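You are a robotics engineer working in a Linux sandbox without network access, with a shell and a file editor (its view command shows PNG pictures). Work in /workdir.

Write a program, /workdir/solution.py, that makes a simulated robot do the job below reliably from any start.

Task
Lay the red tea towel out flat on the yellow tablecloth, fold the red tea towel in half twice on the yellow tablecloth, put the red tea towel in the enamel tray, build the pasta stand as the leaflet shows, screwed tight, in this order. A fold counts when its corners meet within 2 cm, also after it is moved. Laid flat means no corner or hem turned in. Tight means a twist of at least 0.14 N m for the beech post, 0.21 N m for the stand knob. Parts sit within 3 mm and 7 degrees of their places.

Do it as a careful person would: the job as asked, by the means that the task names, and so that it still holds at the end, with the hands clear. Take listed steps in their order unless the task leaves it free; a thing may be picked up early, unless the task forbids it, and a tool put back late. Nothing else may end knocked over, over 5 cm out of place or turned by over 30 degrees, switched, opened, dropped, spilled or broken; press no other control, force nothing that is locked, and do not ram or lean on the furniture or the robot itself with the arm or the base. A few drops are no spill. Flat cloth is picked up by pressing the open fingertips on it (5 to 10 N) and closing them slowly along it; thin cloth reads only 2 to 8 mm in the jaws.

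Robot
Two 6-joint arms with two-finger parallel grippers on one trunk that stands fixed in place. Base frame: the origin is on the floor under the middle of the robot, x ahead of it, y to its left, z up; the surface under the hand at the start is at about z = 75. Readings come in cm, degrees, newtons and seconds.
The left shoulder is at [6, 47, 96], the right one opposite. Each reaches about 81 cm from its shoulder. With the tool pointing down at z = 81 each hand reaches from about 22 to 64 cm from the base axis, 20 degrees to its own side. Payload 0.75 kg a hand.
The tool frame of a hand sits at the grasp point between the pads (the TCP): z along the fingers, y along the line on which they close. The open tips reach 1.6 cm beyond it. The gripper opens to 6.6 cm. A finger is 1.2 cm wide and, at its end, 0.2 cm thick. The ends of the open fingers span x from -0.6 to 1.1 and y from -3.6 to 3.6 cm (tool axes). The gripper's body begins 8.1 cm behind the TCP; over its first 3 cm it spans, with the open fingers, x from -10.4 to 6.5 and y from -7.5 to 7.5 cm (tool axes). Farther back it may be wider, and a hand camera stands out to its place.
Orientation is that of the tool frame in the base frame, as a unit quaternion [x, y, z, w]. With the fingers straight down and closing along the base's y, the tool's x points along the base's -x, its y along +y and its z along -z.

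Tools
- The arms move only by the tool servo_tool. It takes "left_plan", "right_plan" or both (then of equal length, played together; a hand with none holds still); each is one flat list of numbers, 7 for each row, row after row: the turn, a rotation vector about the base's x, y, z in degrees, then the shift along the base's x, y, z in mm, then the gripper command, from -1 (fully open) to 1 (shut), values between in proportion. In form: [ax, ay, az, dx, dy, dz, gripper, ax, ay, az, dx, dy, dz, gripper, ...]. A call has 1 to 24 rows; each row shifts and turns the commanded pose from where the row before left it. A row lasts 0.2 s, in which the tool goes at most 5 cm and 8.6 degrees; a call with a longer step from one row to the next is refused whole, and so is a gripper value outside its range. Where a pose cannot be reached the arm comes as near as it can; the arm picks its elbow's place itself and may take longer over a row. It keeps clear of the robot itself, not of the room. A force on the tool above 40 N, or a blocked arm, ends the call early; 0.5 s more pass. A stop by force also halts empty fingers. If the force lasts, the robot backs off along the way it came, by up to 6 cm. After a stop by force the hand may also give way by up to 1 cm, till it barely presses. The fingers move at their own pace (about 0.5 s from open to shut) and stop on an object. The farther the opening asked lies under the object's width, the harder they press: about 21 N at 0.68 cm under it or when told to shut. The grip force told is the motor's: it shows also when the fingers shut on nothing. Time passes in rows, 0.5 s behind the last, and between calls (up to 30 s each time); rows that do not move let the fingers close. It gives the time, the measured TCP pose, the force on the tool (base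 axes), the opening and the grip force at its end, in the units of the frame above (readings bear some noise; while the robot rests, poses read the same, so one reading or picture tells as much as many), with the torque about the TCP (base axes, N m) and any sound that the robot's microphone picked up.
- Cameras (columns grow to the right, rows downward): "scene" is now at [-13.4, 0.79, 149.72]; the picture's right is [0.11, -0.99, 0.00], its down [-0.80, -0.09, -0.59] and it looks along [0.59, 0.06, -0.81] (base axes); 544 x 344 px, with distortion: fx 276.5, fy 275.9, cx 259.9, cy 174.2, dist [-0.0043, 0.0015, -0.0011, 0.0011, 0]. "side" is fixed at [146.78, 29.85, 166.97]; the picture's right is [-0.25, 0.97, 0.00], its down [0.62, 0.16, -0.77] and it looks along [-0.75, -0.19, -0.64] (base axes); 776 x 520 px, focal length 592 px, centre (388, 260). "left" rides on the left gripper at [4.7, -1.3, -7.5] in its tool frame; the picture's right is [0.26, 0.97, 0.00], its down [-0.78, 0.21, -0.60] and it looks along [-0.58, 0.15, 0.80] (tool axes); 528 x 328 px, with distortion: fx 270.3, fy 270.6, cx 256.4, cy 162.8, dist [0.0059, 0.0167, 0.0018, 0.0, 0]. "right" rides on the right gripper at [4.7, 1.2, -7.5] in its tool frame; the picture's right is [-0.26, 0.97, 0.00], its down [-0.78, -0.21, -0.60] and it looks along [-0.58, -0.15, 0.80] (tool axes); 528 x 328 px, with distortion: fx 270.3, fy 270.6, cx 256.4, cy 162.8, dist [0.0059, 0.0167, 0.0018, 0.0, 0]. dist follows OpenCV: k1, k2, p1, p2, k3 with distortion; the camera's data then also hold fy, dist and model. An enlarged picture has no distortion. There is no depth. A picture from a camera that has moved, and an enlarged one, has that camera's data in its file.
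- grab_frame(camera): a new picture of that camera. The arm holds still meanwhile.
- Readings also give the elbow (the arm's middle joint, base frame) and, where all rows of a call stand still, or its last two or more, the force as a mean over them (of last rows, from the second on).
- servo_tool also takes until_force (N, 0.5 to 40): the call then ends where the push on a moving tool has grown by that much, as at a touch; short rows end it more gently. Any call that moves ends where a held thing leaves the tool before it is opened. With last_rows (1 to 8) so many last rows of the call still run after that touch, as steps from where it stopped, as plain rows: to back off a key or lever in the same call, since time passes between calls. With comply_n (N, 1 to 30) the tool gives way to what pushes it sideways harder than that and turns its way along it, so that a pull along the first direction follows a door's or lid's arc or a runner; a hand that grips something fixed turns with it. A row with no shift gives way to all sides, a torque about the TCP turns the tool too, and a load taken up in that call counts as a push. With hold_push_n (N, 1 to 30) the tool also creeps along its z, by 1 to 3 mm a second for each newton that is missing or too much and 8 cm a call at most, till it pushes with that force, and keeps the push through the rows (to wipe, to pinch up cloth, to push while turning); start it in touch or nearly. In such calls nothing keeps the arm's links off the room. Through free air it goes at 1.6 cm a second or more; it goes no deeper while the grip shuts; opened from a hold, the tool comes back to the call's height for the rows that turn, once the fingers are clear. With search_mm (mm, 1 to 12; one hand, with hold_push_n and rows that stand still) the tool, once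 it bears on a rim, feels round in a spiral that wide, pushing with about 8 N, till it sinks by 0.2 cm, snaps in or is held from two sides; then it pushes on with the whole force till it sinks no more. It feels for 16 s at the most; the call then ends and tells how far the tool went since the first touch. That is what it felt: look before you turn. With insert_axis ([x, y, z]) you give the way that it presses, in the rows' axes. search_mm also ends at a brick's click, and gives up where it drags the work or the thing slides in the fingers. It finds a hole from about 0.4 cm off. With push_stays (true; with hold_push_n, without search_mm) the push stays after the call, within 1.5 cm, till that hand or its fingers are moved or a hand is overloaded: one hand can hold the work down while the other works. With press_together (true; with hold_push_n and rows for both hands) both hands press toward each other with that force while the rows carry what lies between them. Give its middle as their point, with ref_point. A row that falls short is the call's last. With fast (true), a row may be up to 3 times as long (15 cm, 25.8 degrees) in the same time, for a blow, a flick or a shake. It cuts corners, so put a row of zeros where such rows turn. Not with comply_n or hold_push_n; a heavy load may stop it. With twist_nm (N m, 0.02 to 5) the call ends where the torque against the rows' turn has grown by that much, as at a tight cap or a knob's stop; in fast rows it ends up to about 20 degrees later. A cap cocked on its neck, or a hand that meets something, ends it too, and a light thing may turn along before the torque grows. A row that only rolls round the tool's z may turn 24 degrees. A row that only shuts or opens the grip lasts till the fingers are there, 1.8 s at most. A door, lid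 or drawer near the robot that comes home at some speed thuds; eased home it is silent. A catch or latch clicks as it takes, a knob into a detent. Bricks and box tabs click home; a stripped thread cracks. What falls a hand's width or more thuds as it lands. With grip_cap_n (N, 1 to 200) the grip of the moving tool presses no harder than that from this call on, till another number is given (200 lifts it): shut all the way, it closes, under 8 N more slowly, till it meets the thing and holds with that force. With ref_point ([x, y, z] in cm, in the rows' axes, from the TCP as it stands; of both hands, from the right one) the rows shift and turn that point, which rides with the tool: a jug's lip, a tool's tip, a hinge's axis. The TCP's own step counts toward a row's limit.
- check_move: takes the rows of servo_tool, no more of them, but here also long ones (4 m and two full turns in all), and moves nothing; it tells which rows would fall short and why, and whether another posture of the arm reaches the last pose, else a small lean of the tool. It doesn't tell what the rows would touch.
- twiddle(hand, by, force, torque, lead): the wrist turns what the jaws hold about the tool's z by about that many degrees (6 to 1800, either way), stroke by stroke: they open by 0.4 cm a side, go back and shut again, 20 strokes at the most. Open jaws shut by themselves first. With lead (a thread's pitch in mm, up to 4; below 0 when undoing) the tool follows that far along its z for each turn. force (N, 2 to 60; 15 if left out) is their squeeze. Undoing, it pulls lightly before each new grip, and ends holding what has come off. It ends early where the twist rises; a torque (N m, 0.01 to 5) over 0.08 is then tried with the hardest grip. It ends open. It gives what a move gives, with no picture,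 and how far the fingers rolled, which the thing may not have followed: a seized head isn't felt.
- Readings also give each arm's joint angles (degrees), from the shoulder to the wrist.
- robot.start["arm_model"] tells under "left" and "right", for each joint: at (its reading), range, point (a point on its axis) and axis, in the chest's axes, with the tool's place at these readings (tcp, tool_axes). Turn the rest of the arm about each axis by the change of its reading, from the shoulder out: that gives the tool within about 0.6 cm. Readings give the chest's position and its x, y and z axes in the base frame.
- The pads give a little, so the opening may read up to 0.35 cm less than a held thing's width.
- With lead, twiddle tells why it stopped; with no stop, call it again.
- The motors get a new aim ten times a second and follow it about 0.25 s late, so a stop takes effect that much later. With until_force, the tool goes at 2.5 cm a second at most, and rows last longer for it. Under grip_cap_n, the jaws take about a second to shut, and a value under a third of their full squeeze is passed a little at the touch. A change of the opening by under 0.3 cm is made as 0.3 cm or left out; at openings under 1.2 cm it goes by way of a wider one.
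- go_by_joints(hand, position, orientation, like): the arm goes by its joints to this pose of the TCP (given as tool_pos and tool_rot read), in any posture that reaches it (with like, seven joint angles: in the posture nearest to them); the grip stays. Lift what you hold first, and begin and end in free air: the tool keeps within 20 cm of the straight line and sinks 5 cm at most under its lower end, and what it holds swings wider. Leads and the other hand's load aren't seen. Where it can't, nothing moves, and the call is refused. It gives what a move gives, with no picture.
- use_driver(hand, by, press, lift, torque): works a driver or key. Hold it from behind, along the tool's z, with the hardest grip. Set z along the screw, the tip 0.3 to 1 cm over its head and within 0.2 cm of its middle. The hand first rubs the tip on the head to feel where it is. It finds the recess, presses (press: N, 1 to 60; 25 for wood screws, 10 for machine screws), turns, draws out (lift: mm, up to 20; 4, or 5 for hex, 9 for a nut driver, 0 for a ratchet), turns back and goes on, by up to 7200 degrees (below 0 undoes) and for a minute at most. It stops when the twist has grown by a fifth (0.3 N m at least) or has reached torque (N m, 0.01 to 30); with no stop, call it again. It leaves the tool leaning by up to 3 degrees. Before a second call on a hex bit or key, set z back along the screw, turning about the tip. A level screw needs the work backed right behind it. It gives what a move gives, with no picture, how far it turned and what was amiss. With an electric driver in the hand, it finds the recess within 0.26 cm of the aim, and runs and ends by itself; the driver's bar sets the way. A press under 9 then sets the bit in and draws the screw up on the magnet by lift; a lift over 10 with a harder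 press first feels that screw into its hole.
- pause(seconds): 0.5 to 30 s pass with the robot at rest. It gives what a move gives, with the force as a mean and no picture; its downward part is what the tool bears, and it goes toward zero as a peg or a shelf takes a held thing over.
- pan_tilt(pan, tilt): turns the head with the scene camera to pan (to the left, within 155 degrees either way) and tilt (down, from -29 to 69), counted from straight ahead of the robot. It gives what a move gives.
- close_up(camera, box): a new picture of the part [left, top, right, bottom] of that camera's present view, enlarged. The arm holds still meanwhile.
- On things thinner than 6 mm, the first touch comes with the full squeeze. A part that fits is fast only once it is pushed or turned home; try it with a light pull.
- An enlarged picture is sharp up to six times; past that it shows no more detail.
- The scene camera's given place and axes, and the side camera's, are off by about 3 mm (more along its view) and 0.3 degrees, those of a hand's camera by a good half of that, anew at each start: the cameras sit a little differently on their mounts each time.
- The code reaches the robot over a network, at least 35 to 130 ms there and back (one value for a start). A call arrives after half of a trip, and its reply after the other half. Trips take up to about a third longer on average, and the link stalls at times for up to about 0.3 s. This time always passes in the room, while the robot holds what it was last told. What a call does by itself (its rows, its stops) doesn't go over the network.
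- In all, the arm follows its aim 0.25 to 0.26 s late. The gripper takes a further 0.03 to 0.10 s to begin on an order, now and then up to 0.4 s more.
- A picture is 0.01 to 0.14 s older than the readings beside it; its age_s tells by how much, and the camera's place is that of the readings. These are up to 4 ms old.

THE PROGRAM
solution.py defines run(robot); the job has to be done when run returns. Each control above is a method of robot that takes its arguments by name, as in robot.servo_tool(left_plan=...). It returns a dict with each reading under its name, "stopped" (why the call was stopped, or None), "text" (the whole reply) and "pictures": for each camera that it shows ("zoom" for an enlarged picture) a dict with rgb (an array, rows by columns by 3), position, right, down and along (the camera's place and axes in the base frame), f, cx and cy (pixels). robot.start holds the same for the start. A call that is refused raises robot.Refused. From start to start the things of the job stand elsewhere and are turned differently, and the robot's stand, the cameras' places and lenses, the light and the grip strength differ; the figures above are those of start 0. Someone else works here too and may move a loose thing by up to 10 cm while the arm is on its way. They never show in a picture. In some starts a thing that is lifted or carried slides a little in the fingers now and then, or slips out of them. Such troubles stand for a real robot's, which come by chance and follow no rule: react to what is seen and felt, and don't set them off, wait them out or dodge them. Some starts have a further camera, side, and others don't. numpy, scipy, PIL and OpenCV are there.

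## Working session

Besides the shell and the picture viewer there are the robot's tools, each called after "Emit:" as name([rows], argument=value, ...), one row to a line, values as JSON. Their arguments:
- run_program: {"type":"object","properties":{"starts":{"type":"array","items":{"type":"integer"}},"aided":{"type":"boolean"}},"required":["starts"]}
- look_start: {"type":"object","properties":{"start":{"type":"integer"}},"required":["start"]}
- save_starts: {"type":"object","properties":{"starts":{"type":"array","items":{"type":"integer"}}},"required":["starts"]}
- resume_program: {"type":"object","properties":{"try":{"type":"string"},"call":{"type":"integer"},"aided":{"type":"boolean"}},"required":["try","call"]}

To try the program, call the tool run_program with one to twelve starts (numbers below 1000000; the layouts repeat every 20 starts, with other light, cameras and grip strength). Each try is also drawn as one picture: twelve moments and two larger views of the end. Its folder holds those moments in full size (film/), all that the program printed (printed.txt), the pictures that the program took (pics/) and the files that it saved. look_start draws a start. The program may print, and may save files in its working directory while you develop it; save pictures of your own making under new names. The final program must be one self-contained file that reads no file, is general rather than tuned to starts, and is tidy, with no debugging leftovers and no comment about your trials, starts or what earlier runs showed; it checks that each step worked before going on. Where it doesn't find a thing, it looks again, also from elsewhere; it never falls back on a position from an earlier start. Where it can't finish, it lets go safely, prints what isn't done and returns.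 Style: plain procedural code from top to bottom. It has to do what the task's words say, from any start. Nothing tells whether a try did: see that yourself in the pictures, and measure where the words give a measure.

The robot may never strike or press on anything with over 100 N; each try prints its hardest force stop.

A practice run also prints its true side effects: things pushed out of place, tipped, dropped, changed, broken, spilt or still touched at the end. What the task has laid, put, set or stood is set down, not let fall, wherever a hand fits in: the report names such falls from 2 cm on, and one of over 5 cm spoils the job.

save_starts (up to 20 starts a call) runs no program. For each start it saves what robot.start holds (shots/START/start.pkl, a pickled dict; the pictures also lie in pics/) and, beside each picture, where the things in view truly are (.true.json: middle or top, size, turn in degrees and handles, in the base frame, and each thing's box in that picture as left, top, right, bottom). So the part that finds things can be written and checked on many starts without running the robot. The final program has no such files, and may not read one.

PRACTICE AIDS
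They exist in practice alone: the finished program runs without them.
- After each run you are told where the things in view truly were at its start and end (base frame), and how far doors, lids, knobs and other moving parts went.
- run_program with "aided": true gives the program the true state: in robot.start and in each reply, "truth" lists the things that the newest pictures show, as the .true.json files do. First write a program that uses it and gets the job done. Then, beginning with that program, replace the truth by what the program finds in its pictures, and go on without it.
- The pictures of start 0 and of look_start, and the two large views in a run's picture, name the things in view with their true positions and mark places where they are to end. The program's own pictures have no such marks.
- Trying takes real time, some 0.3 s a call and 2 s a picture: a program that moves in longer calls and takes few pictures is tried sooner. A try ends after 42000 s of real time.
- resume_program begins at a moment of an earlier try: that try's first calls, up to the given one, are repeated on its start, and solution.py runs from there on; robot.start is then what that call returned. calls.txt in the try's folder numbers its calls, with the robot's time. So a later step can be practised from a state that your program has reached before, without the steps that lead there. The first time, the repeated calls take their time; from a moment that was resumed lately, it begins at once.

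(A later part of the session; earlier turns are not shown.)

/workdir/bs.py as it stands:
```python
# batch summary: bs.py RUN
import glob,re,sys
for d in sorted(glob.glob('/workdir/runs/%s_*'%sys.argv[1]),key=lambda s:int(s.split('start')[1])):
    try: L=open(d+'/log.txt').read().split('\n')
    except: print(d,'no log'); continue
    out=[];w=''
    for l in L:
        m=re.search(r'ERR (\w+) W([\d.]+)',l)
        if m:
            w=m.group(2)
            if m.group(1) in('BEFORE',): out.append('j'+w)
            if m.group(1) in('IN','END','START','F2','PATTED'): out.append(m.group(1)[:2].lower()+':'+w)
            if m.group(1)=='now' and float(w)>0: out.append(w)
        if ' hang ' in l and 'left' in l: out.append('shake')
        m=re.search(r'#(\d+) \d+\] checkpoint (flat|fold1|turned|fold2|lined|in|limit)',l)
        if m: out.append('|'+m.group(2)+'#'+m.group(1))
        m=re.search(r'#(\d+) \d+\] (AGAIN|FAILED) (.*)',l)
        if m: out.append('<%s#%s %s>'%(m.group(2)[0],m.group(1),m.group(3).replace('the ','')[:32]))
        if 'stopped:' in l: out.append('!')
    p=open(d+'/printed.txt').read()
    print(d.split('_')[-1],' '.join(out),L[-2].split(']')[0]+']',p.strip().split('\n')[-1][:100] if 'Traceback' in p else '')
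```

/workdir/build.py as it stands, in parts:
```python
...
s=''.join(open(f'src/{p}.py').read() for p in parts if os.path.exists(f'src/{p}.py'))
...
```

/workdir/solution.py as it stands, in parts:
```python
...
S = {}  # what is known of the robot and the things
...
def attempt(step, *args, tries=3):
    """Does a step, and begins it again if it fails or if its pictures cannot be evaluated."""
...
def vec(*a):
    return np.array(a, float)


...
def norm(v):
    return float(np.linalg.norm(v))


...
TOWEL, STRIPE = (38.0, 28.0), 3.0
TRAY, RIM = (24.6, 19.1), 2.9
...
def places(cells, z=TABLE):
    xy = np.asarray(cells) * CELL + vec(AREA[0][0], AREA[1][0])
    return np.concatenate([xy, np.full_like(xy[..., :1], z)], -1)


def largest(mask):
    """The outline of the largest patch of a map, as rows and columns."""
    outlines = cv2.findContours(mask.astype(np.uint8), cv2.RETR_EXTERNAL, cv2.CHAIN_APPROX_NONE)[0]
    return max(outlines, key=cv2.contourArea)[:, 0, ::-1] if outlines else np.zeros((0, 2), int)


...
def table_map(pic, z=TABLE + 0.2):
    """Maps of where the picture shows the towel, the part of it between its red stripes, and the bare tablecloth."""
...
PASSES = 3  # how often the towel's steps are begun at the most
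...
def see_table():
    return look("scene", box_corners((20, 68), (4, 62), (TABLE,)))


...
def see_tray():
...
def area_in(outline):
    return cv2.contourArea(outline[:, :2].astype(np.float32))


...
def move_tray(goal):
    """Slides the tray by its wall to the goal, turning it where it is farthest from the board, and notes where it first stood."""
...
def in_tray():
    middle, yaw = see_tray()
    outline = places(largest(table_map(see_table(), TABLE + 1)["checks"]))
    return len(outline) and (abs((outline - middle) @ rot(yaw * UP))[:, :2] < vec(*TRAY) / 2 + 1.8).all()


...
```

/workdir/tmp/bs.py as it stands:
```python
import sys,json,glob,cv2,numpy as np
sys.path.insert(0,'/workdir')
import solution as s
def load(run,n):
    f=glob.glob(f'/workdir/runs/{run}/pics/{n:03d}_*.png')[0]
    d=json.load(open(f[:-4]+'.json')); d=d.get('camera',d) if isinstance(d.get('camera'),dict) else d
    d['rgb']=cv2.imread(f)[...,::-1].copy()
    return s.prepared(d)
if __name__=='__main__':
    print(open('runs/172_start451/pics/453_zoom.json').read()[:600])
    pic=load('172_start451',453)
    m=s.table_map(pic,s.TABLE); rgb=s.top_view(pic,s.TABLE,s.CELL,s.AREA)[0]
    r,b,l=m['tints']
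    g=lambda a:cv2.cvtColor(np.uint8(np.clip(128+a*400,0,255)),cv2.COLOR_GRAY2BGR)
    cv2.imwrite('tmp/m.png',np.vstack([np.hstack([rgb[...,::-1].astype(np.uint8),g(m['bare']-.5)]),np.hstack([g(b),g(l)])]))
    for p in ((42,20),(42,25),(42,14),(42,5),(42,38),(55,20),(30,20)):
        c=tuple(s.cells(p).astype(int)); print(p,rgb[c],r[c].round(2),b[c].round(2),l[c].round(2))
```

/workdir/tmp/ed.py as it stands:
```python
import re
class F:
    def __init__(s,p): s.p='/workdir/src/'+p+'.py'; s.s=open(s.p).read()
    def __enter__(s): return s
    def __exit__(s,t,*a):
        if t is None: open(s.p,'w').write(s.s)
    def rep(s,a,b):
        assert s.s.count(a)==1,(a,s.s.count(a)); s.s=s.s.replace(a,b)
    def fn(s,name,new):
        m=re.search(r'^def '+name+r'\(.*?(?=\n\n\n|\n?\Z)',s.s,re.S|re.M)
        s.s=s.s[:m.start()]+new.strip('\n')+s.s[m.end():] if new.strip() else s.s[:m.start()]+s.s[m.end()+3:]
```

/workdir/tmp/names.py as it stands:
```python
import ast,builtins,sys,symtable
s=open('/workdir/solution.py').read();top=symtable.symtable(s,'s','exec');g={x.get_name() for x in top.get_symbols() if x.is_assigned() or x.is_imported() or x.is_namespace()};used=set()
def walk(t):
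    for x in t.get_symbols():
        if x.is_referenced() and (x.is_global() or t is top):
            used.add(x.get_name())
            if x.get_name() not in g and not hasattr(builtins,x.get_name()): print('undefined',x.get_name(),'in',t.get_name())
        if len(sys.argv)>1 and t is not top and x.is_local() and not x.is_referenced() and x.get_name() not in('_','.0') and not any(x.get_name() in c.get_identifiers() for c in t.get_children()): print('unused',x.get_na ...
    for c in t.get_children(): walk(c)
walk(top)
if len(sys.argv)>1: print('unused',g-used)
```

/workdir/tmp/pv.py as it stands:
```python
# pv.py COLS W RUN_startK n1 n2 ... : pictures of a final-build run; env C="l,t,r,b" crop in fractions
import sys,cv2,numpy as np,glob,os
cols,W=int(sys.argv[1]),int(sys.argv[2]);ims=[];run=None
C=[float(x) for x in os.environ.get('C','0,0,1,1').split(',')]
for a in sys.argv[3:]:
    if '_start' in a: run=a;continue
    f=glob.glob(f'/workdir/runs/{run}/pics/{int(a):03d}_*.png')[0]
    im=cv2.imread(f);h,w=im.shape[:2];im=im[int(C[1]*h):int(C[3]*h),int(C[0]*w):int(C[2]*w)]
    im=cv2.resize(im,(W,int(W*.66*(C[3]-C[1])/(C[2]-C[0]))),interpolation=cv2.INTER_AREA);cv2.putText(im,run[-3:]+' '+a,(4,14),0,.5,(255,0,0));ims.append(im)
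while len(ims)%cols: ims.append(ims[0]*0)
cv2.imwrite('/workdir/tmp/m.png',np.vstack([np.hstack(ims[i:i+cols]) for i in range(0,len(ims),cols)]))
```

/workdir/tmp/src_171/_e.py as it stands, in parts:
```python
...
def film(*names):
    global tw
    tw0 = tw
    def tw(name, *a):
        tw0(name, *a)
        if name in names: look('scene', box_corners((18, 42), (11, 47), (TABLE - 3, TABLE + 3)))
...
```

View /workdir/tmp/m.png

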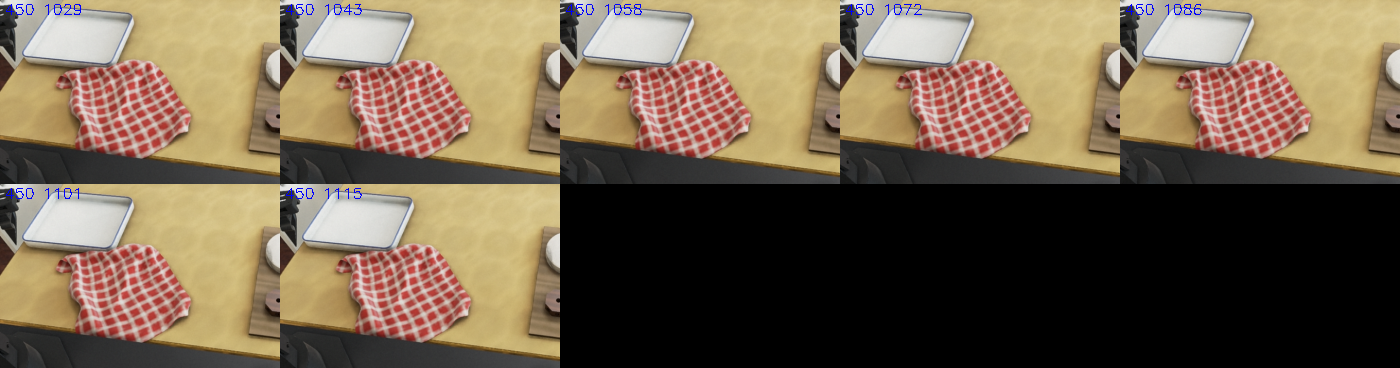

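```bash
cd /workdir && python3 - <<'E'
import sys
sys.path.append('tmp')
from ed import F
with F('towel') as f:
    f.rep('''    S["by top"] = area_in(towel["outline"]) < 0.35 * np.prod(TOWEL) and not S.get("by top")''',
          '''    S["by top"] = (area_in(towel["outline"]) < 0.35 * np.prod(TOWEL) or tip[0] < S["edge"] + 1) and not S.get("by top")''')
    f.rep('PASSES = 3 ','PASSES = 2 ')
    f.rep('attempt(lay_flat, leeway, tries=8)','attempt(lay_flat, leeway, tries=7)')
    f.rep('''def tidy_towel():
''','''def bring_tray_back():
    """Slides the tray back to where it stood, unless it would push the towel off the table."""
    (middle, _), outline = see_tray(), places(largest(table_map(see_table())["towel"]))
    before = outline[outline[:, 0] < middle[0] - TRAY[0] / 2 - 6]
    if (abs(before[:, 1] - S["home"][0][1]) < TRAY[1] / 4).any() and not in_tray():
        print("The tray is not put back, because the towel lies in its place.")
    else:
        move_tray(S["home"])


def tidy_towel():
''')
    f.rep('attempt(move_tray, S["home"], tries=5)','attempt(bring_tray_back, tries=5)')
E
python3 build.py; python3 tmp/names.py | grep undefined | grep -v 'in top'; diff tmp/solution_172.py solution.py; python3 - <<'E'
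import sys,glob,json,numpy as np
sys.path.insert(0,'/workdir/tmp')
from bs import *
s.let_down=lambda:None; s.move_tray=lambda g:print('  moves')
for run,hi,home in (('172_start450',1117,(41.8,47.4)),('172_start451',440,(41.4,50.8)),('172_start444',388,(40.9,46.1))):
    ns=sorted(n for n in (int(f.split('/')[-1].split('_')[0]) for f in glob.glob(f'runs/{run}/pics/*_zoom.json')) if n<=hi)
    pic=load(run,ns[-1]); s.look=lambda *a:pic; s.S['home']=(s.vec(*home,75),0)
    print(run,ns[-1],s.see_tray()); s.bring_tray_back()
E
python3 tmp/pv.py 4 340 172_start450 $(ls runs/172_start450/pics | grep -E '^11(1[7-9]|2[0-9]|30)_zoom.png' | cut -d_ -f1)
```

```text
2723 lines
1194c1194
< PASSES = 3  # how often the towel's steps are begun at the most
---
> PASSES = 2  # how often the towel's steps are begun at the most
1523c1523
<     S["by top"] = area_in(towel["outline"]) < 0.35 * np.prod(TOWEL) and not S.get("by top")
---
>     S["by top"] = (area_in(towel["outline"]) < 0.35 * np.prod(TOWEL) or tip[0] < S["edge"] + 1) and not S.get("by top")
1953c1953
<     attempt(lay_flat, leeway, tries=8)
---
>     attempt(lay_flat, leeway, tries=7)
1982a1983,1992
> def bring_tray_back():
>     """Slides the tray back to where it stood, unless it would push the towel off the table."""
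>     (middle, _), outline = see_tray(), places(largest(table_map(see_table())["towel"]))
>     before = outline[outline[:, 0] < middle[0] - TRAY[0] / 2 - 6]
>     if (abs(before[:, 1] - S["home"][0][1]) < TRAY[1] / 4).any() and not in_tray():
>         print("The tray is not put back, because the towel lies in its place.")
>     else:
>         move_tray(S["home"])
> 
> 
1989c1999
<             attempt(move_tray, S["home"], tries=5)
---
>             attempt(bring_tray_back, tries=5)
2318c2328,2331
<     bare = table_map(look("scene", box_corners((22, 66), (0, 45), (TABLE,))), TABLE)["bare"].astype(np.uint8)
---
>     m = table_map(look("scene", box_corners((22, 66), (0, 45), (TABLE,))), TABLE)
>     points, (_, bluer, lighter) = places(np.dstack(np.indices(m["bare"].shape))), m["tints"]
>     glare = m["shown"] & ~m["towel"] & (lighter > -0.1 * S["failures"]) & (bluer < 0.28 + 0.1 * S["failures"])
>     bare = np.uint8((m["bare"] | glare) & (points[..., 1] > free_area(m)[1]))
2320d2332
<     points = places(np.dstack(np.indices(room.shape)))
2650c2662
<     S["site"] = building_site()
---
>     S["site"] = attempt(building_site)
172_start450 1117 (array([53.08, 57.68, 75.  ]), np.float64(91.2))
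The tray is not put back, because the towel lies in its place.
172_start451 439 (array([54.2, 62.4, 75. ]), np.float64(87.0))
  moves
172_start444 387 (array([53.  , 61.48, 75.  ]), np.float64(87.6))
  moves
```

View /workdir/tmp/m.png

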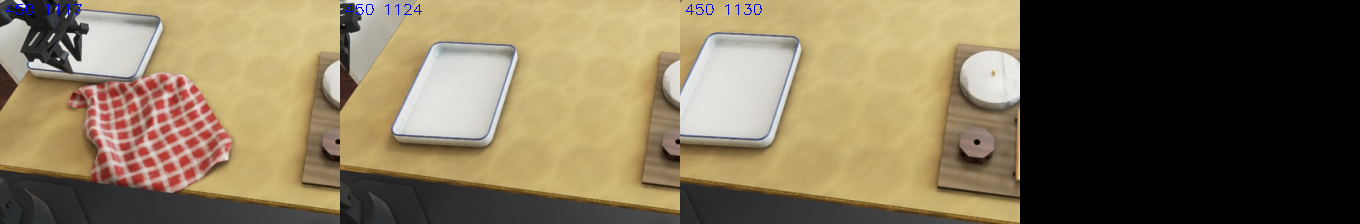

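```bash
cd /workdir && cp solution.py tmp/solution_173.py
```

```text
(no output)
```

Emit:
run_program(starts=[455,456,457,458,459,460,461,462,463,464], aided=false)

```text
start 455: the program ran to its end; ended at 1663 s after 1145 calls; force stops 0; side effects: none; picture: runs/173_start455/film.png
truly, at the start (base frame, cm): red tea towel middle [42.2, 25.4, 75.9], its own corners [[24.9, 30.6, 75.1], [24.9, 17.2, 75.1], [59.9, 22.0, 75.1], [56.0, 35.9, 75.1]], 51% lying open; yellow tablecloth top [58.6, 16.1, 75.0], turned -90.0 degrees; towel tray top [37.7, 53.9, 75.4], turned -94.0 degrees; marble foot middle [50.1, 3.1, 77.6], turned -90.0 degrees; walnut hub middle [34.6, 5.1, 77.0], turned -90.0 degrees; brass washer middle [49.1, -12.9, 76.9], turned -90.0 degrees; drying rod middle [36.1, -2.4, 77.1], turned -90.0 degrees; drying rod middle [36.1, -6.2, 77.1], turned -90.0 degrees; drying rod middle [36.1, -10.0, 77.1], turned -90.0 degrees; drying rod middle [36.1, -13.8, 77.1], turned -90.0 degrees; drying rod middle [36.1, -17.6, 77.1], turned -90.0 degrees; drying rod middle [36.1, -21.4, 77.1], turned -90.0 degrees; drying rod middle [36.1, -25.2, 77.1], turned -90.0 degrees; drying rod middle [36.1, -29.0, 77.1], turned -90.0 degrees; beech post middle [55.6, -17.8, 77.7], turned 0.0 degrees; stand knob middle [49.1, -20.9, 77.4], turned -90.0 degrees
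truly, at the end (base frame, cm): red tea towel middle [36.4, 56.1, 75.9], its own corners [[46.1, 61.1, 76.3], [45.5, 62.3, 77.0], [45.0, 62.2, 77.1], [45.2, 61.9, 76.9]], 27% lying open; yellow tablecloth top [58.6, 16.1, 75.0], turned -90.0 degrees; towel tray top [37.6, 53.6, 75.4], turned -95.0 degrees; marble foot middle [41.7, 20.6, 76.7], turned -15.0 degrees; walnut hub middle [41.7, 20.7, 98.3], turned 60.0 degrees; brass washer middle [41.7, 20.7, 99.6], turned 99.0 degrees; drying rod middle [49.9, 23.1, 98.1], turned 107.0 degrees; drying rod middle [39.5, 28.9, 98.1], turned -165.0 degrees; drying rod middle [33.5, 18.4, 98.1], turned -74.0 degrees; drying rod middle [43.9, 12.4, 98.1], turned 15.0 degrees; drying rod middle [49.2, 16.5, 98.1], turned 61.0 degrees; drying rod middle [46.0, 28.1, 98.1], turned 150.0 degrees; drying rod middle [34.3, 25.0, 98.1], turned -120.0 degrees; drying rod middle [37.5, 13.2, 98.1], turned -29.0 degrees; beech post middle [41.7, 20.6, 89.1], turned -167.0 degrees; stand knob middle [41.7, 20.6, 101.3], turned -35.0 degrees
Trying again: the towel does not lie flat.
The folded towel is in the tray and the pasta stand is built.

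start 456: the program ran to its end; ended at 2042 s after 1054 calls; force stops 1, the hardest at 40 N; side effects: none; picture: runs/173_start456/film.png
truly, at the start (base frame, cm): red tea towel middle [42.5, 25.8, 76.1], its own corners [[25.9, 33.3, 75.1], [24.6, 20.5, 75.1], [59.5, 19.3, 75.1], [58.1, 34.1, 75.1]], 48% lying open; yellow tablecloth top [58.6, 16.1, 75.0], turned -90.0 degrees; towel tray top [38.9, 52.1, 75.4], turned -83.0 degrees; marble foot middle [50.1, 3.1, 77.6], turned -90.0 degrees; walnut hub middle [34.6, 5.1, 77.0], turned -90.0 degrees; brass washer middle [49.1, -12.9, 76.9], turned -90.0 degrees; drying rod middle [36.1, -2.4, 77.1], turned -90.0 degrees; drying rod middle [36.1, -6.2, 77.1], turned -90.0 degrees; drying rod middle [36.1, -10.0, 77.1], turned -90.0 degrees; drying rod middle [36.1, -13.8, 77.1], turned -90.0 degrees; drying rod middle [36.1, -17.6, 77.1], turned -90.0 degrees; drying rod middle [36.1, -21.4, 77.1], turned -90.0 degrees; drying rod middle [36.1, -25.2, 77.1], turned -90.0 degrees; drying rod middle [36.1, -29.0, 77.1], turned -90.0 degrees; beech post middle [55.6, -17.8, 77.7], turned 0.0 degrees; stand knob middle [49.1, -20.9, 77.4], turned -90.0 degrees
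truly, at the end (base frame, cm): red tea towel middle [44.9, 25.8, 75.5], its own corners [[57.7, 28.3, 75.1], [66.2, 33.0, 75.1], [30.0, 41.4, 75.0], [25.1, 18.5, 76.3]], 77% lying open; yellow tablecloth top [58.6, 16.1, 75.0], turned -90.0 degrees; towel tray top [38.5, 52.2, 75.4], turned -83.0 degrees; marble foot middle [50.1, 3.1, 77.6], turned -90.0 degrees; walnut hub middle [33.5, 5.0, 77.0], turned -83.0 degrees; brass washer middle [49.1, -12.9, 76.9], turned -90.0 degrees; drying rod middle [36.1, -2.4, 77.1], turned -90.0 degrees; drying rod middle [36.1, -6.2, 77.1], turned -90.0 degrees; drying rod middle [36.1, -10.0, 77.1], turned -90.0 degrees; drying rod middle [36.1, -13.8, 77.1], turned -90.0 degrees; drying rod middle [36.1, -17.6, 77.1], turned -90.0 degrees; drying rod middle [36.1, -21.4, 77.1], turned -90.0 degrees; drying rod middle [36.1, -25.2, 77.1], turned -90.0 degrees; drying rod middle [36.1, -29.0, 77.1], turned -90.0 degrees; beech post middle [55.6, -17.8, 77.7], turned 0.0 degrees; stand knob middle [49.1, -20.9, 77.4], turned -90.0 degrees
Trying again: the towel slipped from a hand.
Trying again: an arm was stopped on its way.
Trying again: the towel does not lie flat.
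Trying again: the towel does not lie flat.
Trying again: the towel does not lie flat.
Trying again: the towel does not lie flat.
Trying again: the right arm does not reach [40.0, 19.0, 82.0].
Trying again: the towel does not lie evenly.
Trying again: the towel does not lie evenly.
Trying again: an arm was stopped on its way.
Trying again: a hand did not get hold of the towel.
Trying again: a hand did not get hold of the towel.
Trying again: a hand did not get hold of the towel.
Trying again: an arm was stopped on its way.
Trying again: a hand did not get hold of the towel.
Gave up laying the towel flat, folding it twice and putting it in the tray, because the towel does not lie flat.
Trying again: there is no room to build where both hands reach.
Trying again: there is no room to build where both hands reach.
Gave up building the pasta stand, because there is no room to build where both hands reach.
Not done: laying the towel flat, folding it twice and putting it in the tray; building the pasta stand.

start 457: the program ran to its end; ended at 1766 s after 1337 calls; force stops 0; side effects: none; picture: runs/173_start457/film.png
truly, at the start (base frame, cm): red tea towel middle [39.3, 22.4, 76.1], its own corners [[22.5, 29.3, 75.1], [21.6, 16.4, 75.1], [56.5, 17.0, 75.1], [54.3, 31.4, 75.1]], 48% lying open; yellow tablecloth top [58.6, 11.1, 75.0], turned -90.0 degrees; towel tray top [40.9, 42.7, 75.4], turned -98.0 degrees; marble foot middle [50.1, -1.9, 77.6], turned -90.0 degrees; walnut hub middle [34.6, 0.1, 77.0], turned -90.0 degrees; brass washer middle [49.1, -17.9, 76.9], turned -90.0 degrees; drying rod middle [36.1, -7.4, 77.1], turned -90.0 degrees; drying rod middle [36.1, -11.2, 77.1], turned -90.0 degrees; drying rod middle [36.1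, -15.0, 77.1], turned -90.0 degrees; drying rod middle [36.1, -18.8, 77.1], turned -90.0 degrees; drying rod middle [36.1, -22.6, 77.1], turned -90.0 degrees; drying rod middle [36.1, -26.4, 77.1], turned -90.0 degrees; drying rod middle [36.1, -30.2, 77.1], turned -90.0 degrees; drying rod middle [36.1, -34.0, 77.1], turned -90.0 degrees; beech post middle [55.6, -22.8, 77.7], turned 0.0 degrees; stand knob middle [49.1, -25.9, 77.4], turned -90.0 degrees
truly, at the end (base frame, cm): red tea towel middle [39.6, 44.9, 75.8], its own corners [[50.4, 49.1, 76.9], [49.6, 49.7, 75.5], [49.0, 49.6, 75.7], [49.4, 49.7, 76.0]], 27% lying open; yellow tablecloth top [58.6, 11.1, 75.0], turned -90.0 degrees; towel tray top [41.1, 42.2, 75.4], turned -98.0 degrees; marble foot middle [41.0, 19.9, 76.7], turned 13.0 degrees; walnut hub middle [41.0, 19.8, 98.3], turned 62.0 degrees; brass washer middle [41.0, 19.8, 99.6], turned 125.0 degrees; drying rod middle [43.4, 11.6, 98.1], turned 17.0 degrees; drying rod middle [48.5, 15.7, 98.1], turned 61.0 degrees; drying rod middle [38.5, 28.1, 98.1], turned -163.0 degrees; drying rod middle [45.0, 27.5, 98.1], turned 153.0 degrees; drying rod middle [32.9, 17.2, 98.1], turned -71.0 degrees; drying rod middle [33.4, 23.9, 98.1], turned 61.0 degrees; drying rod middle [36.9, 12.3, 98.1], turned 151.0 degrees; drying rod middle [49.1, 22.5, 98.1], turned 107.0 degrees; beech post middle [41.0, 19.9, 89.1], turned -113.0 degrees; stand knob middle [41.0, 19.9, 101.4], turned -83.0 degrees
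Trying again: the hub is not where it was.
Trying again: the washer is not where it was.
Trying again: the knob is not where it was.
Trying again: the rod is not where it was.
Trying again: the rod is not where it was.
Trying again: the rod is not where it was.
Trying again: the rod is not where it was.
Trying again: the rod is not where it was.
Trying again: the rod is not where it was.
Trying again: the rod is not where it was.
The folded towel is in the tray and the pasta stand is built.

start 458: the program ran to its end; ended at 1739 s after 1287 calls; force stops 0; side effects: none; picture: runs/173_start458/film.png
truly, at the start (base frame, cm): red tea towel middle [46.9, 29.4, 75.9], its own corners [[29.9, 34.6, 75.1], [29.6, 21.4, 75.1], [64.5, 25.8, 75.1], [61.0, 39.7, 75.1]], 52% lying open; yellow tablecloth top [58.6, 21.1, 75.0], turned -90.0 degrees; towel tray top [41.8, 56.5, 75.4], turned -95.0 degrees; marble foot middle [50.1, 8.1, 77.6], turned -90.0 degrees; walnut hub middle [34.6, 10.1, 77.0], turned -90.0 degrees; brass washer middle [49.1, -7.9, 76.9], turned -90.0 degrees; drying rod middle [36.1, 2.6, 77.1], turned -90.0 degrees; drying rod middle [36.1, -1.2, 77.1], turned -90.0 degrees; drying rod middle [36.1, -5.0, 77.1], turned -90.0 degrees; drying rod middle [36.1, -8.8, 77.1], turned -90.0 degrees; drying rod middle [36.1, -12.6, 77.1], turned -90.0 degrees; drying rod middle [36.1, -16.4, 77.1], turned -90.0 degrees; drying rod middle [36.1, -20.2, 77.1], turned -90.0 degrees; drying rod middle [36.1, -24.0, 77.1], turned -90.0 degrees; beech post middle [55.6, -12.8, 77.7], turned 0.0 degrees; stand knob middle [49.1, -15.9, 77.4], turned -90.0 degrees
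truly, at the end (base frame, cm): red tea towel middle [41.0, 59.2, 75.9], its own corners [[50.8, 64.3, 76.8], [49.7, 65.4, 76.7], [49.5, 65.4, 77.0], [49.1, 65.9, 78.3]], 26% lying open; yellow tablecloth top [58.6, 21.1, 75.0], turned -90.0 degrees; towel tray top [42.8, 56.2, 75.4], turned -92.0 degrees; marble foot middle [41.6, 21.1, 76.7], turned 0.0 degrees; walnut hub middle [41.5, 21.1, 98.3], turned 61.0 degrees; brass washer middle [41.5, 21.1, 99.6], turned 122.0 degrees; drying rod middle [49.8, 23.4, 98.1], turned 106.0 degrees; drying rod middle [39.2, 29.3, 98.1], turned -164.0 degrees; drying rod middle [33.3, 18.8, 98.1], turned -75.0 degrees; drying rod middle [43.9, 12.9, 98.1], turned 16.0 degrees; drying rod middle [49.0, 17.0, 98.1], turned 61.0 degrees; drying rod middle [45.8, 28.5, 98.1], turned 150.0 degrees; drying rod middle [34.0, 25.2, 98.1], turned -118.0 degrees; drying rod middle [37.4, 13.6, 98.1], turned -28.0 degrees; beech post middle [41.6, 21.1, 89.1], turned -139.0 degrees; stand knob middle [41.6, 21.1, 101.3], turned -40.0 degrees
Gave up laying the towel flat, folding it twice and putting it in the tray, because the towel has not stayed in the tray.
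Trying again: the washer does not go on.
Trying again: a rod does not go into the hub.
Not done: laying the towel flat, folding it twice and putting it in the tray.

start 459: the program ran to its end; ended at 1489 s after 1034 calls; force stops 0; side effects: none; picture: runs/173_start459/film.png
truly, at the start (base frame, cm): red tea towel middle [48.0, 27.8, 75.9], its own corners [[31.6, 34.6, 75.1], [30.0, 21.4, 75.1], [65.4, 22.4, 75.1], [63.0, 36.9, 75.1]], 52% lying open; yellow tablecloth top [58.6, 16.1, 75.0], turned -90.0 degrees; towel tray top [38.4, 53.4, 75.4], turned -83.0 degrees; marble foot middle [50.1, 3.1, 77.6], turned -90.0 degrees; walnut hub middle [34.6, 5.1, 77.0], turned -90.0 degrees; brass washer middle [49.1, -12.9, 76.9], turned -90.0 degrees; drying rod middle [36.1, -2.4, 77.1], turned -90.0 degrees; drying rod middle [36.1, -6.2, 77.1], turned -90.0 degrees; drying rod middle [36.1, -10.0, 77.1], turned -90.0 degrees; drying rod middle [36.1, -13.8, 77.1], turned -90.0 degrees; drying rod middle [36.1, -17.6, 77.1], turned -90.0 degrees; drying rod middle [36.1, -21.4, 77.1], turned -90.0 degrees; drying rod middle [36.1, -25.2, 77.1], turned -90.0 degrees; drying rod middle [36.1, -29.0, 77.1], turned -90.0 degrees; beech post middle [55.6, -17.8, 77.7], turned 0.0 degrees; stand knob middle [49.1, -20.9, 77.4], turned -90.0 degrees
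truly, at the end (base frame, cm): red tea towel middle [37.3, 54.3, 75.8], its own corners [[45.9, 60.8, 76.7], [46.3, 61.4, 76.2], [45.9, 61.2, 76.1], [45.0, 61.7, 76.3]], 27% lying open; yellow tablecloth top [58.6, 16.1, 75.0], turned -90.0 degrees; towel tray top [38.2, 53.1, 75.4], turned -83.0 degrees; marble foot middle [41.3, 20.6, 76.7], turned 31.0 degrees; walnut hub middle [41.3, 20.6, 98.3], turned 61.0 degrees; brass washer middle [41.3, 20.5, 99.6], turned 109.0 degrees; drying rod middle [49.5, 22.9, 98.1], turned 106.0 degrees; drying rod middle [39.1, 28.9, 98.1], turned -166.0 degrees; drying rod middle [33.0, 18.3, 98.1], turned -74.0 degrees; drying rod middle [43.5, 12.3, 98.1], turned 15.0 degrees; drying rod middle [48.7, 16.3, 98.1], turned 60.0 degrees; drying rod middle [45.5, 28.0, 98.1], turned 150.0 degrees; drying rod middle [33.9, 24.9, 98.1], turned -120.0 degrees; drying rod middle [37.1, 13.1, 98.1], turned -29.0 degrees; beech post middle [41.3, 20.6, 89.1], turned -127.0 degrees; stand knob middle [41.3, 20.6, 101.3], turned -18.0 degrees
Trying again: the foot has slipped.
Trying again: the foot has slipped.
Trying again: the fingers miss the knob.
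The folded towel is in the tray and the pasta stand is built.

start 460: the program ran to its end; ended at 1497 s after 1081 calls; force stops 0; side effects: none; picture: runs/173_start460/film.png
truly, at the start (base frame, cm): red tea towel middle [46.5, 27.4, 76.0], its own corners [[29.7, 34.5, 75.1], [28.4, 21.3, 75.1], [63.8, 21.8, 75.1], [61.5, 36.3, 75.1]], 51% lying open; yellow tablecloth top [58.6, 16.1, 75.0], turned -90.0 degrees; towel tray top [39.6, 48.6, 75.4], turned -75.0 degrees; marble foot middle [50.1, 3.1, 77.6], turned -90.0 degrees; walnut hub middle [34.6, 5.1, 77.0], turned -90.0 degrees; brass washer middle [49.1, -12.9, 76.9], turned -90.0 degrees; drying rod middle [36.1, -2.4, 77.1], turned -90.0 degrees; drying rod middle [36.1, -6.2, 77.1], turned -90.0 degrees; drying rod middle [36.1, -10.0, 77.1], turned -90.0 degrees; drying rod middle [36.1, -13.8, 77.1], turned -90.0 degrees; drying rod middle [36.1, -17.6, 77.1], turned -90.0 degrees; drying rod middle [36.1, -21.4, 77.1], turned -90.0 degrees; drying rod middle [36.1, -25.2, 77.1], turned -90.0 degrees; drying rod middle [36.1, -29.0, 77.1], turned -90.0 degrees; beech post middle [55.6, -17.8, 77.7], turned 0.0 degrees; stand knob middle [49.1, -20.9, 77.4], turned -90.0 degrees
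truly, at the end (base frame, cm): red tea towel middle [38.2, 50.6, 75.8], its own corners [[45.8, 58.6, 76.4], [45.0, 59.7, 75.5], [44.4, 59.4, 76.0], [44.1, 59.0, 76.6]], 27% lying open; yellow tablecloth top [58.6, 16.1, 75.0], turned -90.0 degrees; towel tray top [39.3, 48.6, 75.4], turned -74.0 degrees; marble foot middle [42.7, 20.2, 76.7], turned 53.0 degrees; walnut hub middle [42.6, 20.2, 98.3], turned 66.0 degrees; brass washer middle [42.6, 20.2, 99.6], turned 104.0 degrees; drying rod middle [50.7, 23.2, 98.1], turned 110.0 degrees; drying rod middle [39.4, 28.2, 98.1], turned -158.0 degrees; drying rod middle [34.6, 17.3, 98.1], turned -70.0 degrees; drying rod middle [45.7, 12.2, 98.1], turned 21.0 degrees; drying rod middle [50.4, 16.7, 98.1], turned 66.0 degrees; drying rod middle [46.2, 28.0, 98.1], turned 156.0 degrees; drying rod middle [34.8, 23.8, 98.1], turned -114.0 degrees; drying rod middle [39.2, 12.4, 98.1], turned -24.0 degrees; beech post middle [42.7, 20.2, 89.1], turned -142.0 degrees; stand knob middle [42.7, 20.2, 101.3], turned -22.0 degrees
Trying again: the foot has slipped.
The folded towel is in the tray and the pasta stand is built.

start 461: the program ran to its end; ended at 1671 s after 1164 calls; force stops 0; side effects: none; picture: runs/173_start461/film.png
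truly, at the start (base frame, cm): red tea towel middle [44.4, 25.1, 75.9], its own corners [[26.8, 29.2, 75.1], [27.8, 15.8, 75.1], [62.3, 22.8, 75.1], [57.6, 36.5, 75.1]], 52% lying open; yellow tablecloth top [58.6, 16.1, 75.0], turned -90.0 degrees; towel tray top [38.9, 52.2, 75.4], turned -88.0 degrees; marble foot middle [50.1, 3.1, 77.6], turned -90.0 degrees; walnut hub middle [34.6, 5.1, 77.0], turned -90.0 degrees; brass washer middle [49.1, -12.9, 76.9], turned -90.0 degrees; drying rod middle [36.1, -2.4, 77.1], turned -90.0 degrees; drying rod middle [36.1, -6.2, 77.1], turned -90.0 degrees; drying rod middle [36.1, -10.0, 77.1], turned -90.0 degrees; drying rod middle [36.1, -13.8, 77.1], turned -90.0 degrees; drying rod middle [36.1, -17.6, 77.1], turned -90.0 degrees; drying rod middle [36.1, -21.4, 77.1], turned -90.0 degrees; drying rod middle [36.1, -25.2, 77.1], turned -90.0 degrees; drying rod middle [36.1, -29.0, 77.1], turned -90.0 degrees; beech post middle [55.6, -17.8, 77.7], turned 0.0 degrees; stand knob middle [49.1, -20.9, 77.4], turned -90.0 degrees
truly, at the end (base frame, cm): red tea towel middle [37.8, 53.7, 75.8], its own corners [[46.6, 60.0, 76.7], [46.8, 60.8, 75.5], [46.1, 60.8, 75.7], [45.6, 61.1, 75.9]], 27% lying open; yellow tablecloth top [58.6, 16.1, 75.0], turned -90.0 degrees; towel tray top [38.7, 51.6, 75.4], turned -88.0 degrees; marble foot middle [40.7, 20.5, 76.7], turned 32.0 degrees; walnut hub middle [40.7, 20.5, 98.3], turned 64.0 degrees; brass washer middle [40.7, 20.5, 99.6], turned 127.0 degrees; drying rod middle [48.8, 23.2, 98.1], turned 109.0 degrees; drying rod middle [38.0, 28.6, 98.1], turned -161.0 degrees; drying rod middle [32.5, 17.8, 98.1], turned -72.0 degrees; drying rod middle [43.3, 12.3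, 98.1], turned 17.0 degrees; drying rod middle [48.3, 16.6, 98.1], turned 63.0 degrees; drying rod middle [44.4, 28.2, 98.1], turned 155.0 degrees; drying rod middle [33.1, 24.3, 98.1], turned -117.0 degrees; drying rod middle [36.8, 12.8, 98.1], turned -27.0 degrees; beech post middle [40.7, 20.5, 89.1], turned -144.0 degrees; stand knob middle [40.7, 20.5, 101.3], turned -24.0 degrees
Trying again: the towel does not lie flat.
Trying again: an arm was stopped on its way.
Trying again: an arm was stopped on its way.
The folded towel is in the tray and the pasta stand is built.

start 462: the program ran to its end; ended at 1520 s after 1035 calls; force stops 0; side effects: none; picture: runs/173_start462/film.png
truly, at the start (base frame, cm): red tea towel middle [39.4, 23.3, 76.2], its own corners [[22.1, 29.7, 75.1], [22.0, 16.5, 75.1], [56.8, 18.7, 75.1], [54.0, 33.0, 75.1]], 48% lying open; yellow tablecloth top [58.6, 16.1, 75.0], turned -90.0 degrees; towel tray top [41.1, 51.1, 75.4], turned -90.0 degrees; marble foot middle [50.1, 3.1, 77.6], turned -90.0 degrees; walnut hub middle [34.6, 5.1, 77.0], turned -90.0 degrees; brass washer middle [49.1, -12.9, 76.9], turned -90.0 degrees; drying rod middle [36.1, -2.4, 77.1], turned -90.0 degrees; drying rod middle [36.1, -6.2, 77.1], turned -90.0 degrees; drying rod middle [36.1, -10.0, 77.1], turned -90.0 degrees; drying rod middle [36.1, -13.8, 77.1], turned -90.0 degrees; drying rod middle [36.1, -17.6, 77.1], turned -90.0 degrees; drying rod middle [36.1, -21.4, 77.1], turned -90.0 degrees; drying rod middle [36.1, -25.2, 77.1], turned -90.0 degrees; drying rod middle [36.1, -29.0, 77.1], turned -90.0 degrees; beech post middle [55.6, -17.8, 77.7], turned 0.0 degrees; stand knob middle [49.1, -20.9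, 77.4], turned -90.0 degrees
truly, at the end (base frame, cm): red tea towel middle [39.3, 53.1, 75.8], its own corners [[48.7, 58.5, 76.3], [46.4, 58.3, 75.5], [47.9, 59.8, 76.0], [47.8, 59.9, 76.1]], 26% lying open; yellow tablecloth top [58.6, 16.1, 75.0], turned -90.0 degrees; towel tray top [41.1, 50.6, 75.4], turned -90.0 degrees; marble foot middle [42.2, 20.2, 76.7], turned 5.0 degrees; walnut hub middle [42.2, 20.2, 98.3], turned 61.0 degrees; brass washer middle [42.2, 20.2, 99.6], turned 99.0 degrees; drying rod middle [50.5, 22.4, 98.1], turned 105.0 degrees; drying rod middle [39.9, 28.4, 98.1], turned -164.0 degrees; drying rod middle [33.9, 18.0, 98.1], turned -75.0 degrees; drying rod middle [44.5, 11.9, 98.1], turned 15.0 degrees; drying rod middle [49.7, 15.9, 98.1], turned 60.0 degrees; drying rod middle [46.4, 27.7, 98.1], turned 151.0 degrees; drying rod middle [34.8, 24.4, 98.1], turned -120.0 degrees; drying rod middle [38.0, 12.7, 98.1], turned -29.0 degrees; beech post middle [42.2, 20.2, 89.1], turned -134.0 degrees; stand knob middle [42.2, 20.2, 101.4], turned -20.0 degrees
The folded towel is in the tray and the pasta stand is built.

start 463: the program ran to its end; ended at 1610 s after 1158 calls; force stops 0; side effects: none; picture: runs/173_start463/film.png
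truly, at the start (base frame, cm): red tea towel middle [46.3, 26.5, 75.9], its own corners [[29.9, 33.9, 75.1], [28.1, 20.8, 75.1], [63.4, 20.1, 75.1], [61.7, 34.9, 75.1]], 51% lying open; yellow tablecloth top [58.6, 16.1, 75.0], turned -90.0 degrees; towel tray top [41.3, 52.3, 75.4], turned -93.0 degrees; marble foot middle [50.1, 3.1, 77.6], turned -90.0 degrees; walnut hub middle [34.6, 5.1, 77.0], turned -90.0 degrees; brass washer middle [49.1, -12.9, 76.9], turned -90.0 degrees; drying rod middle [36.1, -2.4, 77.1], turned -90.0 degrees; drying rod middle [36.1, -6.2, 77.1], turned -90.0 degrees; drying rod middle [36.1, -10.0, 77.1], turned -90.0 degrees; drying rod middle [36.1, -13.8, 77.1], turned -90.0 degrees; drying rod middle [36.1, -17.6, 77.1], turned -90.0 degrees; drying rod middle [36.1, -21.4, 77.1], turned -90.0 degrees; drying rod middle [36.1, -25.2, 77.1], turned -90.0 degrees; drying rod middle [36.1, -29.0, 77.1], turned -90.0 degrees; beech post middle [55.6, -17.8, 77.7], turned 0.0 degrees; stand knob middle [49.1, -20.9, 77.4], turned -90.0 degrees
truly, at the end (base frame, cm): red tea towel middle [41.0, 53.4, 75.8], its own corners [[50.6, 58.3, 76.6], [50.4, 59.4, 75.5], [49.9, 59.5, 75.8], [49.4, 59.7, 76.0]], 27% lying open; yellow tablecloth top [58.6, 16.1, 75.0], turned -90.0 degrees; towel tray top [42.2, 51.0, 75.4], turned -93.0 degrees; marble foot middle [43.4, 20.2, 76.7], turned 76.0 degrees; walnut hub middle [43.3, 20.3, 98.3], turned -73.0 degrees; brass washer middle [43.3, 20.3, 99.6], turned -13.0 degrees; drying rod middle [47.6, 27.8, 98.1], turned -33.0 degrees; drying rod middle [51.6, 22.7, 98.1], turned 107.0 degrees; drying rod middle [41.0, 28.5, 98.1], turned -164.0 degrees; drying rod middle [35.1,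 18.0, 98.1], turned -74.0 degrees; drying rod middle [45.9, 12.1, 98.1], turned 18.0 degrees; drying rod middle [51.0, 16.3, 98.1], turned 63.0 degrees; drying rod middle [39.3, 12.7, 98.1], turned -28.0 degrees; drying rod middle [35.9, 24.5, 98.1], turned -119.0 degrees; beech post middle [43.4, 20.2, 89.1], turned -81.0 degrees; stand knob middle [43.4, 20.2, 101.3], turned -149.0 degrees
Trying again: an arm was stopped on its way.
Trying again: a rod has slipped in the fingers.
The folded towel is in the tray and the pasta stand is built.

start 464: the program ran to its end; ended at 2879 s after 1835 calls; force stops 0; side effects: none; picture: runs/173_start464/film.png
truly, at the start (base frame, cm): red tea towel middle [41.8, 24.1, 75.9], its own corners [[25.4, 31.3, 75.1], [23.8, 18.0, 75.1], [59.0, 18.5, 75.1], [56.8, 32.9, 75.1]], 52% lying open; yellow tablecloth top [58.6, 16.1, 75.0], turned -90.0 degrees; towel tray top [40.9, 46.1, 75.4], turned -87.0 degrees; marble foot middle [50.1, 3.1, 77.6], turned -90.0 degrees; walnut hub middle [34.6, 5.1, 77.0], turned -90.0 degrees; brass washer middle [49.1, -12.9, 76.9], turned -90.0 degrees; drying rod middle [36.1, -2.4, 77.1], turned -90.0 degrees; drying rod middle [36.1, -6.2, 77.1], turned -90.0 degrees; drying rod middle [36.1, -10.0, 77.1], turned -90.0 degrees; drying rod middle [36.1, -13.8, 77.1], turned -90.0 degrees; drying rod middle [36.1, -17.6, 77.1], turned -90.0 degrees; drying rod middle [36.1, -21.4, 77.1], turned -90.0 degrees; drying rod middle [36.1, -25.2, 77.1], turned -90.0 degrees; drying rod middle [36.1, -29.0, 77.1], turned -90.0 degrees; beech post middle [55.6, -17.8, 77.7], turned 0.0 degrees; stand knob middle [49.1, -20.9, 77.4], turned -90.0 degrees
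truly, at the end (base frame, cm): red tea towel middle [39.3, 47.7, 75.9], its own corners [[47.6, 54.1, 77.3], [48.1, 55.2, 76.0], [47.7, 55.1, 76.0], [46.4, 55.4, 77.7]], 27% lying open; yellow tablecloth top [58.6, 16.1, 75.0], turned -90.0 degrees; towel tray top [41.4, 45.8, 75.4], turned -87.0 degrees; marble foot middle [41.5, 20.3, 76.7], turned -23.0 degrees; walnut hub middle [41.5, 20.3, 98.3], turned 64.0 degrees; brass washer middle [41.5, 20.3, 99.6], turned 104.0 degrees; drying rod middle [49.6, 23.2, 98.1], turned 110.0 degrees; drying rod middle [38.7, 28.4, 98.1], turned -161.0 degrees; drying rod middle [33.3, 17.6, 98.1], turned -71.0 degrees; drying rod middle [44.1, 12.2, 98.1], turned 18.0 degrees; drying rod middle [49.1, 16.4, 98.1], turned 63.0 degrees; drying rod middle [45.1, 28.1, 98.1], turned 156.0 degrees; drying rod middle [33.6, 24.1, 98.1], turned -115.0 degrees; drying rod middle [37.7, 12.6, 98.1], turned -26.0 degrees; beech post middle [41.5, 20.3, 89.1], turned -149.0 degrees; stand knob middle [41.5, 20.3, 101.3], turned -25.0 degrees
Trying again: the towel does not lie flat.
Trying again: a hand did not get hold of the towel.
Trying again: the towel does not lie flat.
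Trying again: the towel does not lie flat.
Trying again: the towel does not lie flat.
Trying again: the towel does not lie flat.
Trying again: the towel slipped from the hand.
Trying again: a hand did not get hold of the towel.
Trying again: no corner of the towel came free.
Trying again: no corner of the towel came free.
Trying again: the hub is not where it was.
Trying again: a rod does not go into the hub.
The folded towel is in the tray and the pasta stand is built.
```

```bash
cd /workdir && cmp solution.py tmp/solution_173.py && python3 - <<'E'
import numpy as np
D={455:[[46.1, 61.1, 76.3], [45.5, 62.3, 77.0], [45.0, 62.2, 77.1], [45.2, 61.9, 76.9]],
457:[[50.4, 49.1, 76.9], [49.6, 49.7, 75.5], [49.0, 49.6, 75.7], [49.4, 49.7, 76.0]],
458:[[50.8, 64.3, 76.8], [49.7, 65.4, 76.7], [49.5, 65.4, 77.0], [49.1, 65.9, 78.3]],
459:[[45.9, 60.8, 76.7], [46.3, 61.4, 76.2], [45.9, 61.2, 76.1], [45.0, 61.7, 76.3]],
460:[[45.8, 58.6, 76.4], [45.0, 59.7, 75.5], [44.4, 59.4, 76.0], [44.1, 59.0, 76.6]],
461:[[46.6, 60.0, 76.7], [46.8, 60.8, 75.5], [46.1, 60.8, 75.7], [45.6, 61.1, 75.9]],
462:[[48.7, 58.5, 76.3], [46.4, 58.3, 75.5], [47.9, 59.8, 76.0], [47.8, 59.9, 76.1]],
463:[[50.6, 58.3, 76.6], [50.4, 59.4, 75.5], [49.9, 59.5, 75.8], [49.4, 59.7, 76.0]],
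464:[[47.6, 54.1, 77.3], [48.1, 55.2, 76.0], [47.7, 55.1, 76.0], [46.4, 55.4, 77.7]]}
for k,c in D.items():
    c=np.array(c); print(k,round(max(np.linalg.norm(a-b) for a in c for b in c),2))
import cv2
ims=[]
for k in range(455,465):
    im=cv2.imread(f'runs/173_start{k}/film.png')[400:598,962:1280]
    im=cv2.resize(im[30:170,10:250],None,fx=1.5,fy=1.5,interpolation=cv2.INTER_CUBIC); cv2.putText(im,str(k),(4,16),0,.6,(255,0,0),2); ims.append(im)
ims+=[ims[0]*0]*2
cv2.imwrite('tmp/m.png',np.vstack([np.hstack(ims[i:i+4]) for i in (0,4,8)]))
E
```

```text
455 1.75
457 1.91
458 2.77
459 1.34
460 1.76
461 1.69
462 2.44
463 1.94
464 2.41
```

View /workdir/tmp/m.png

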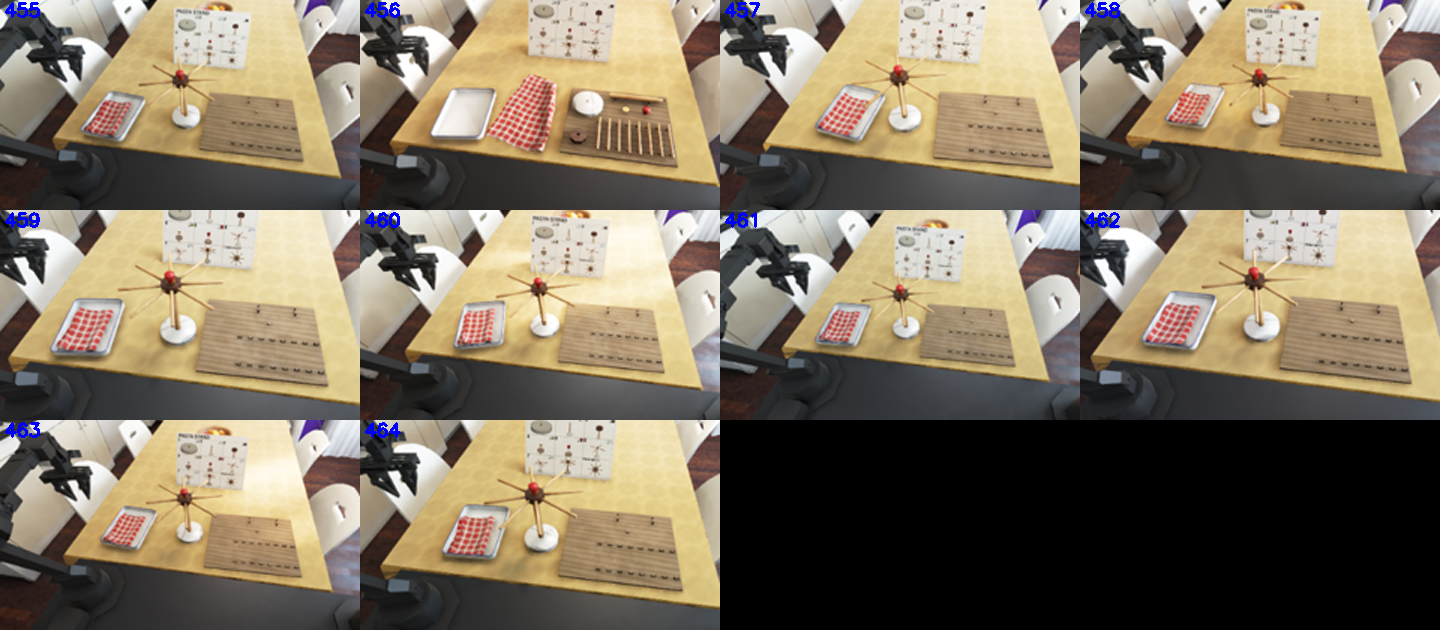

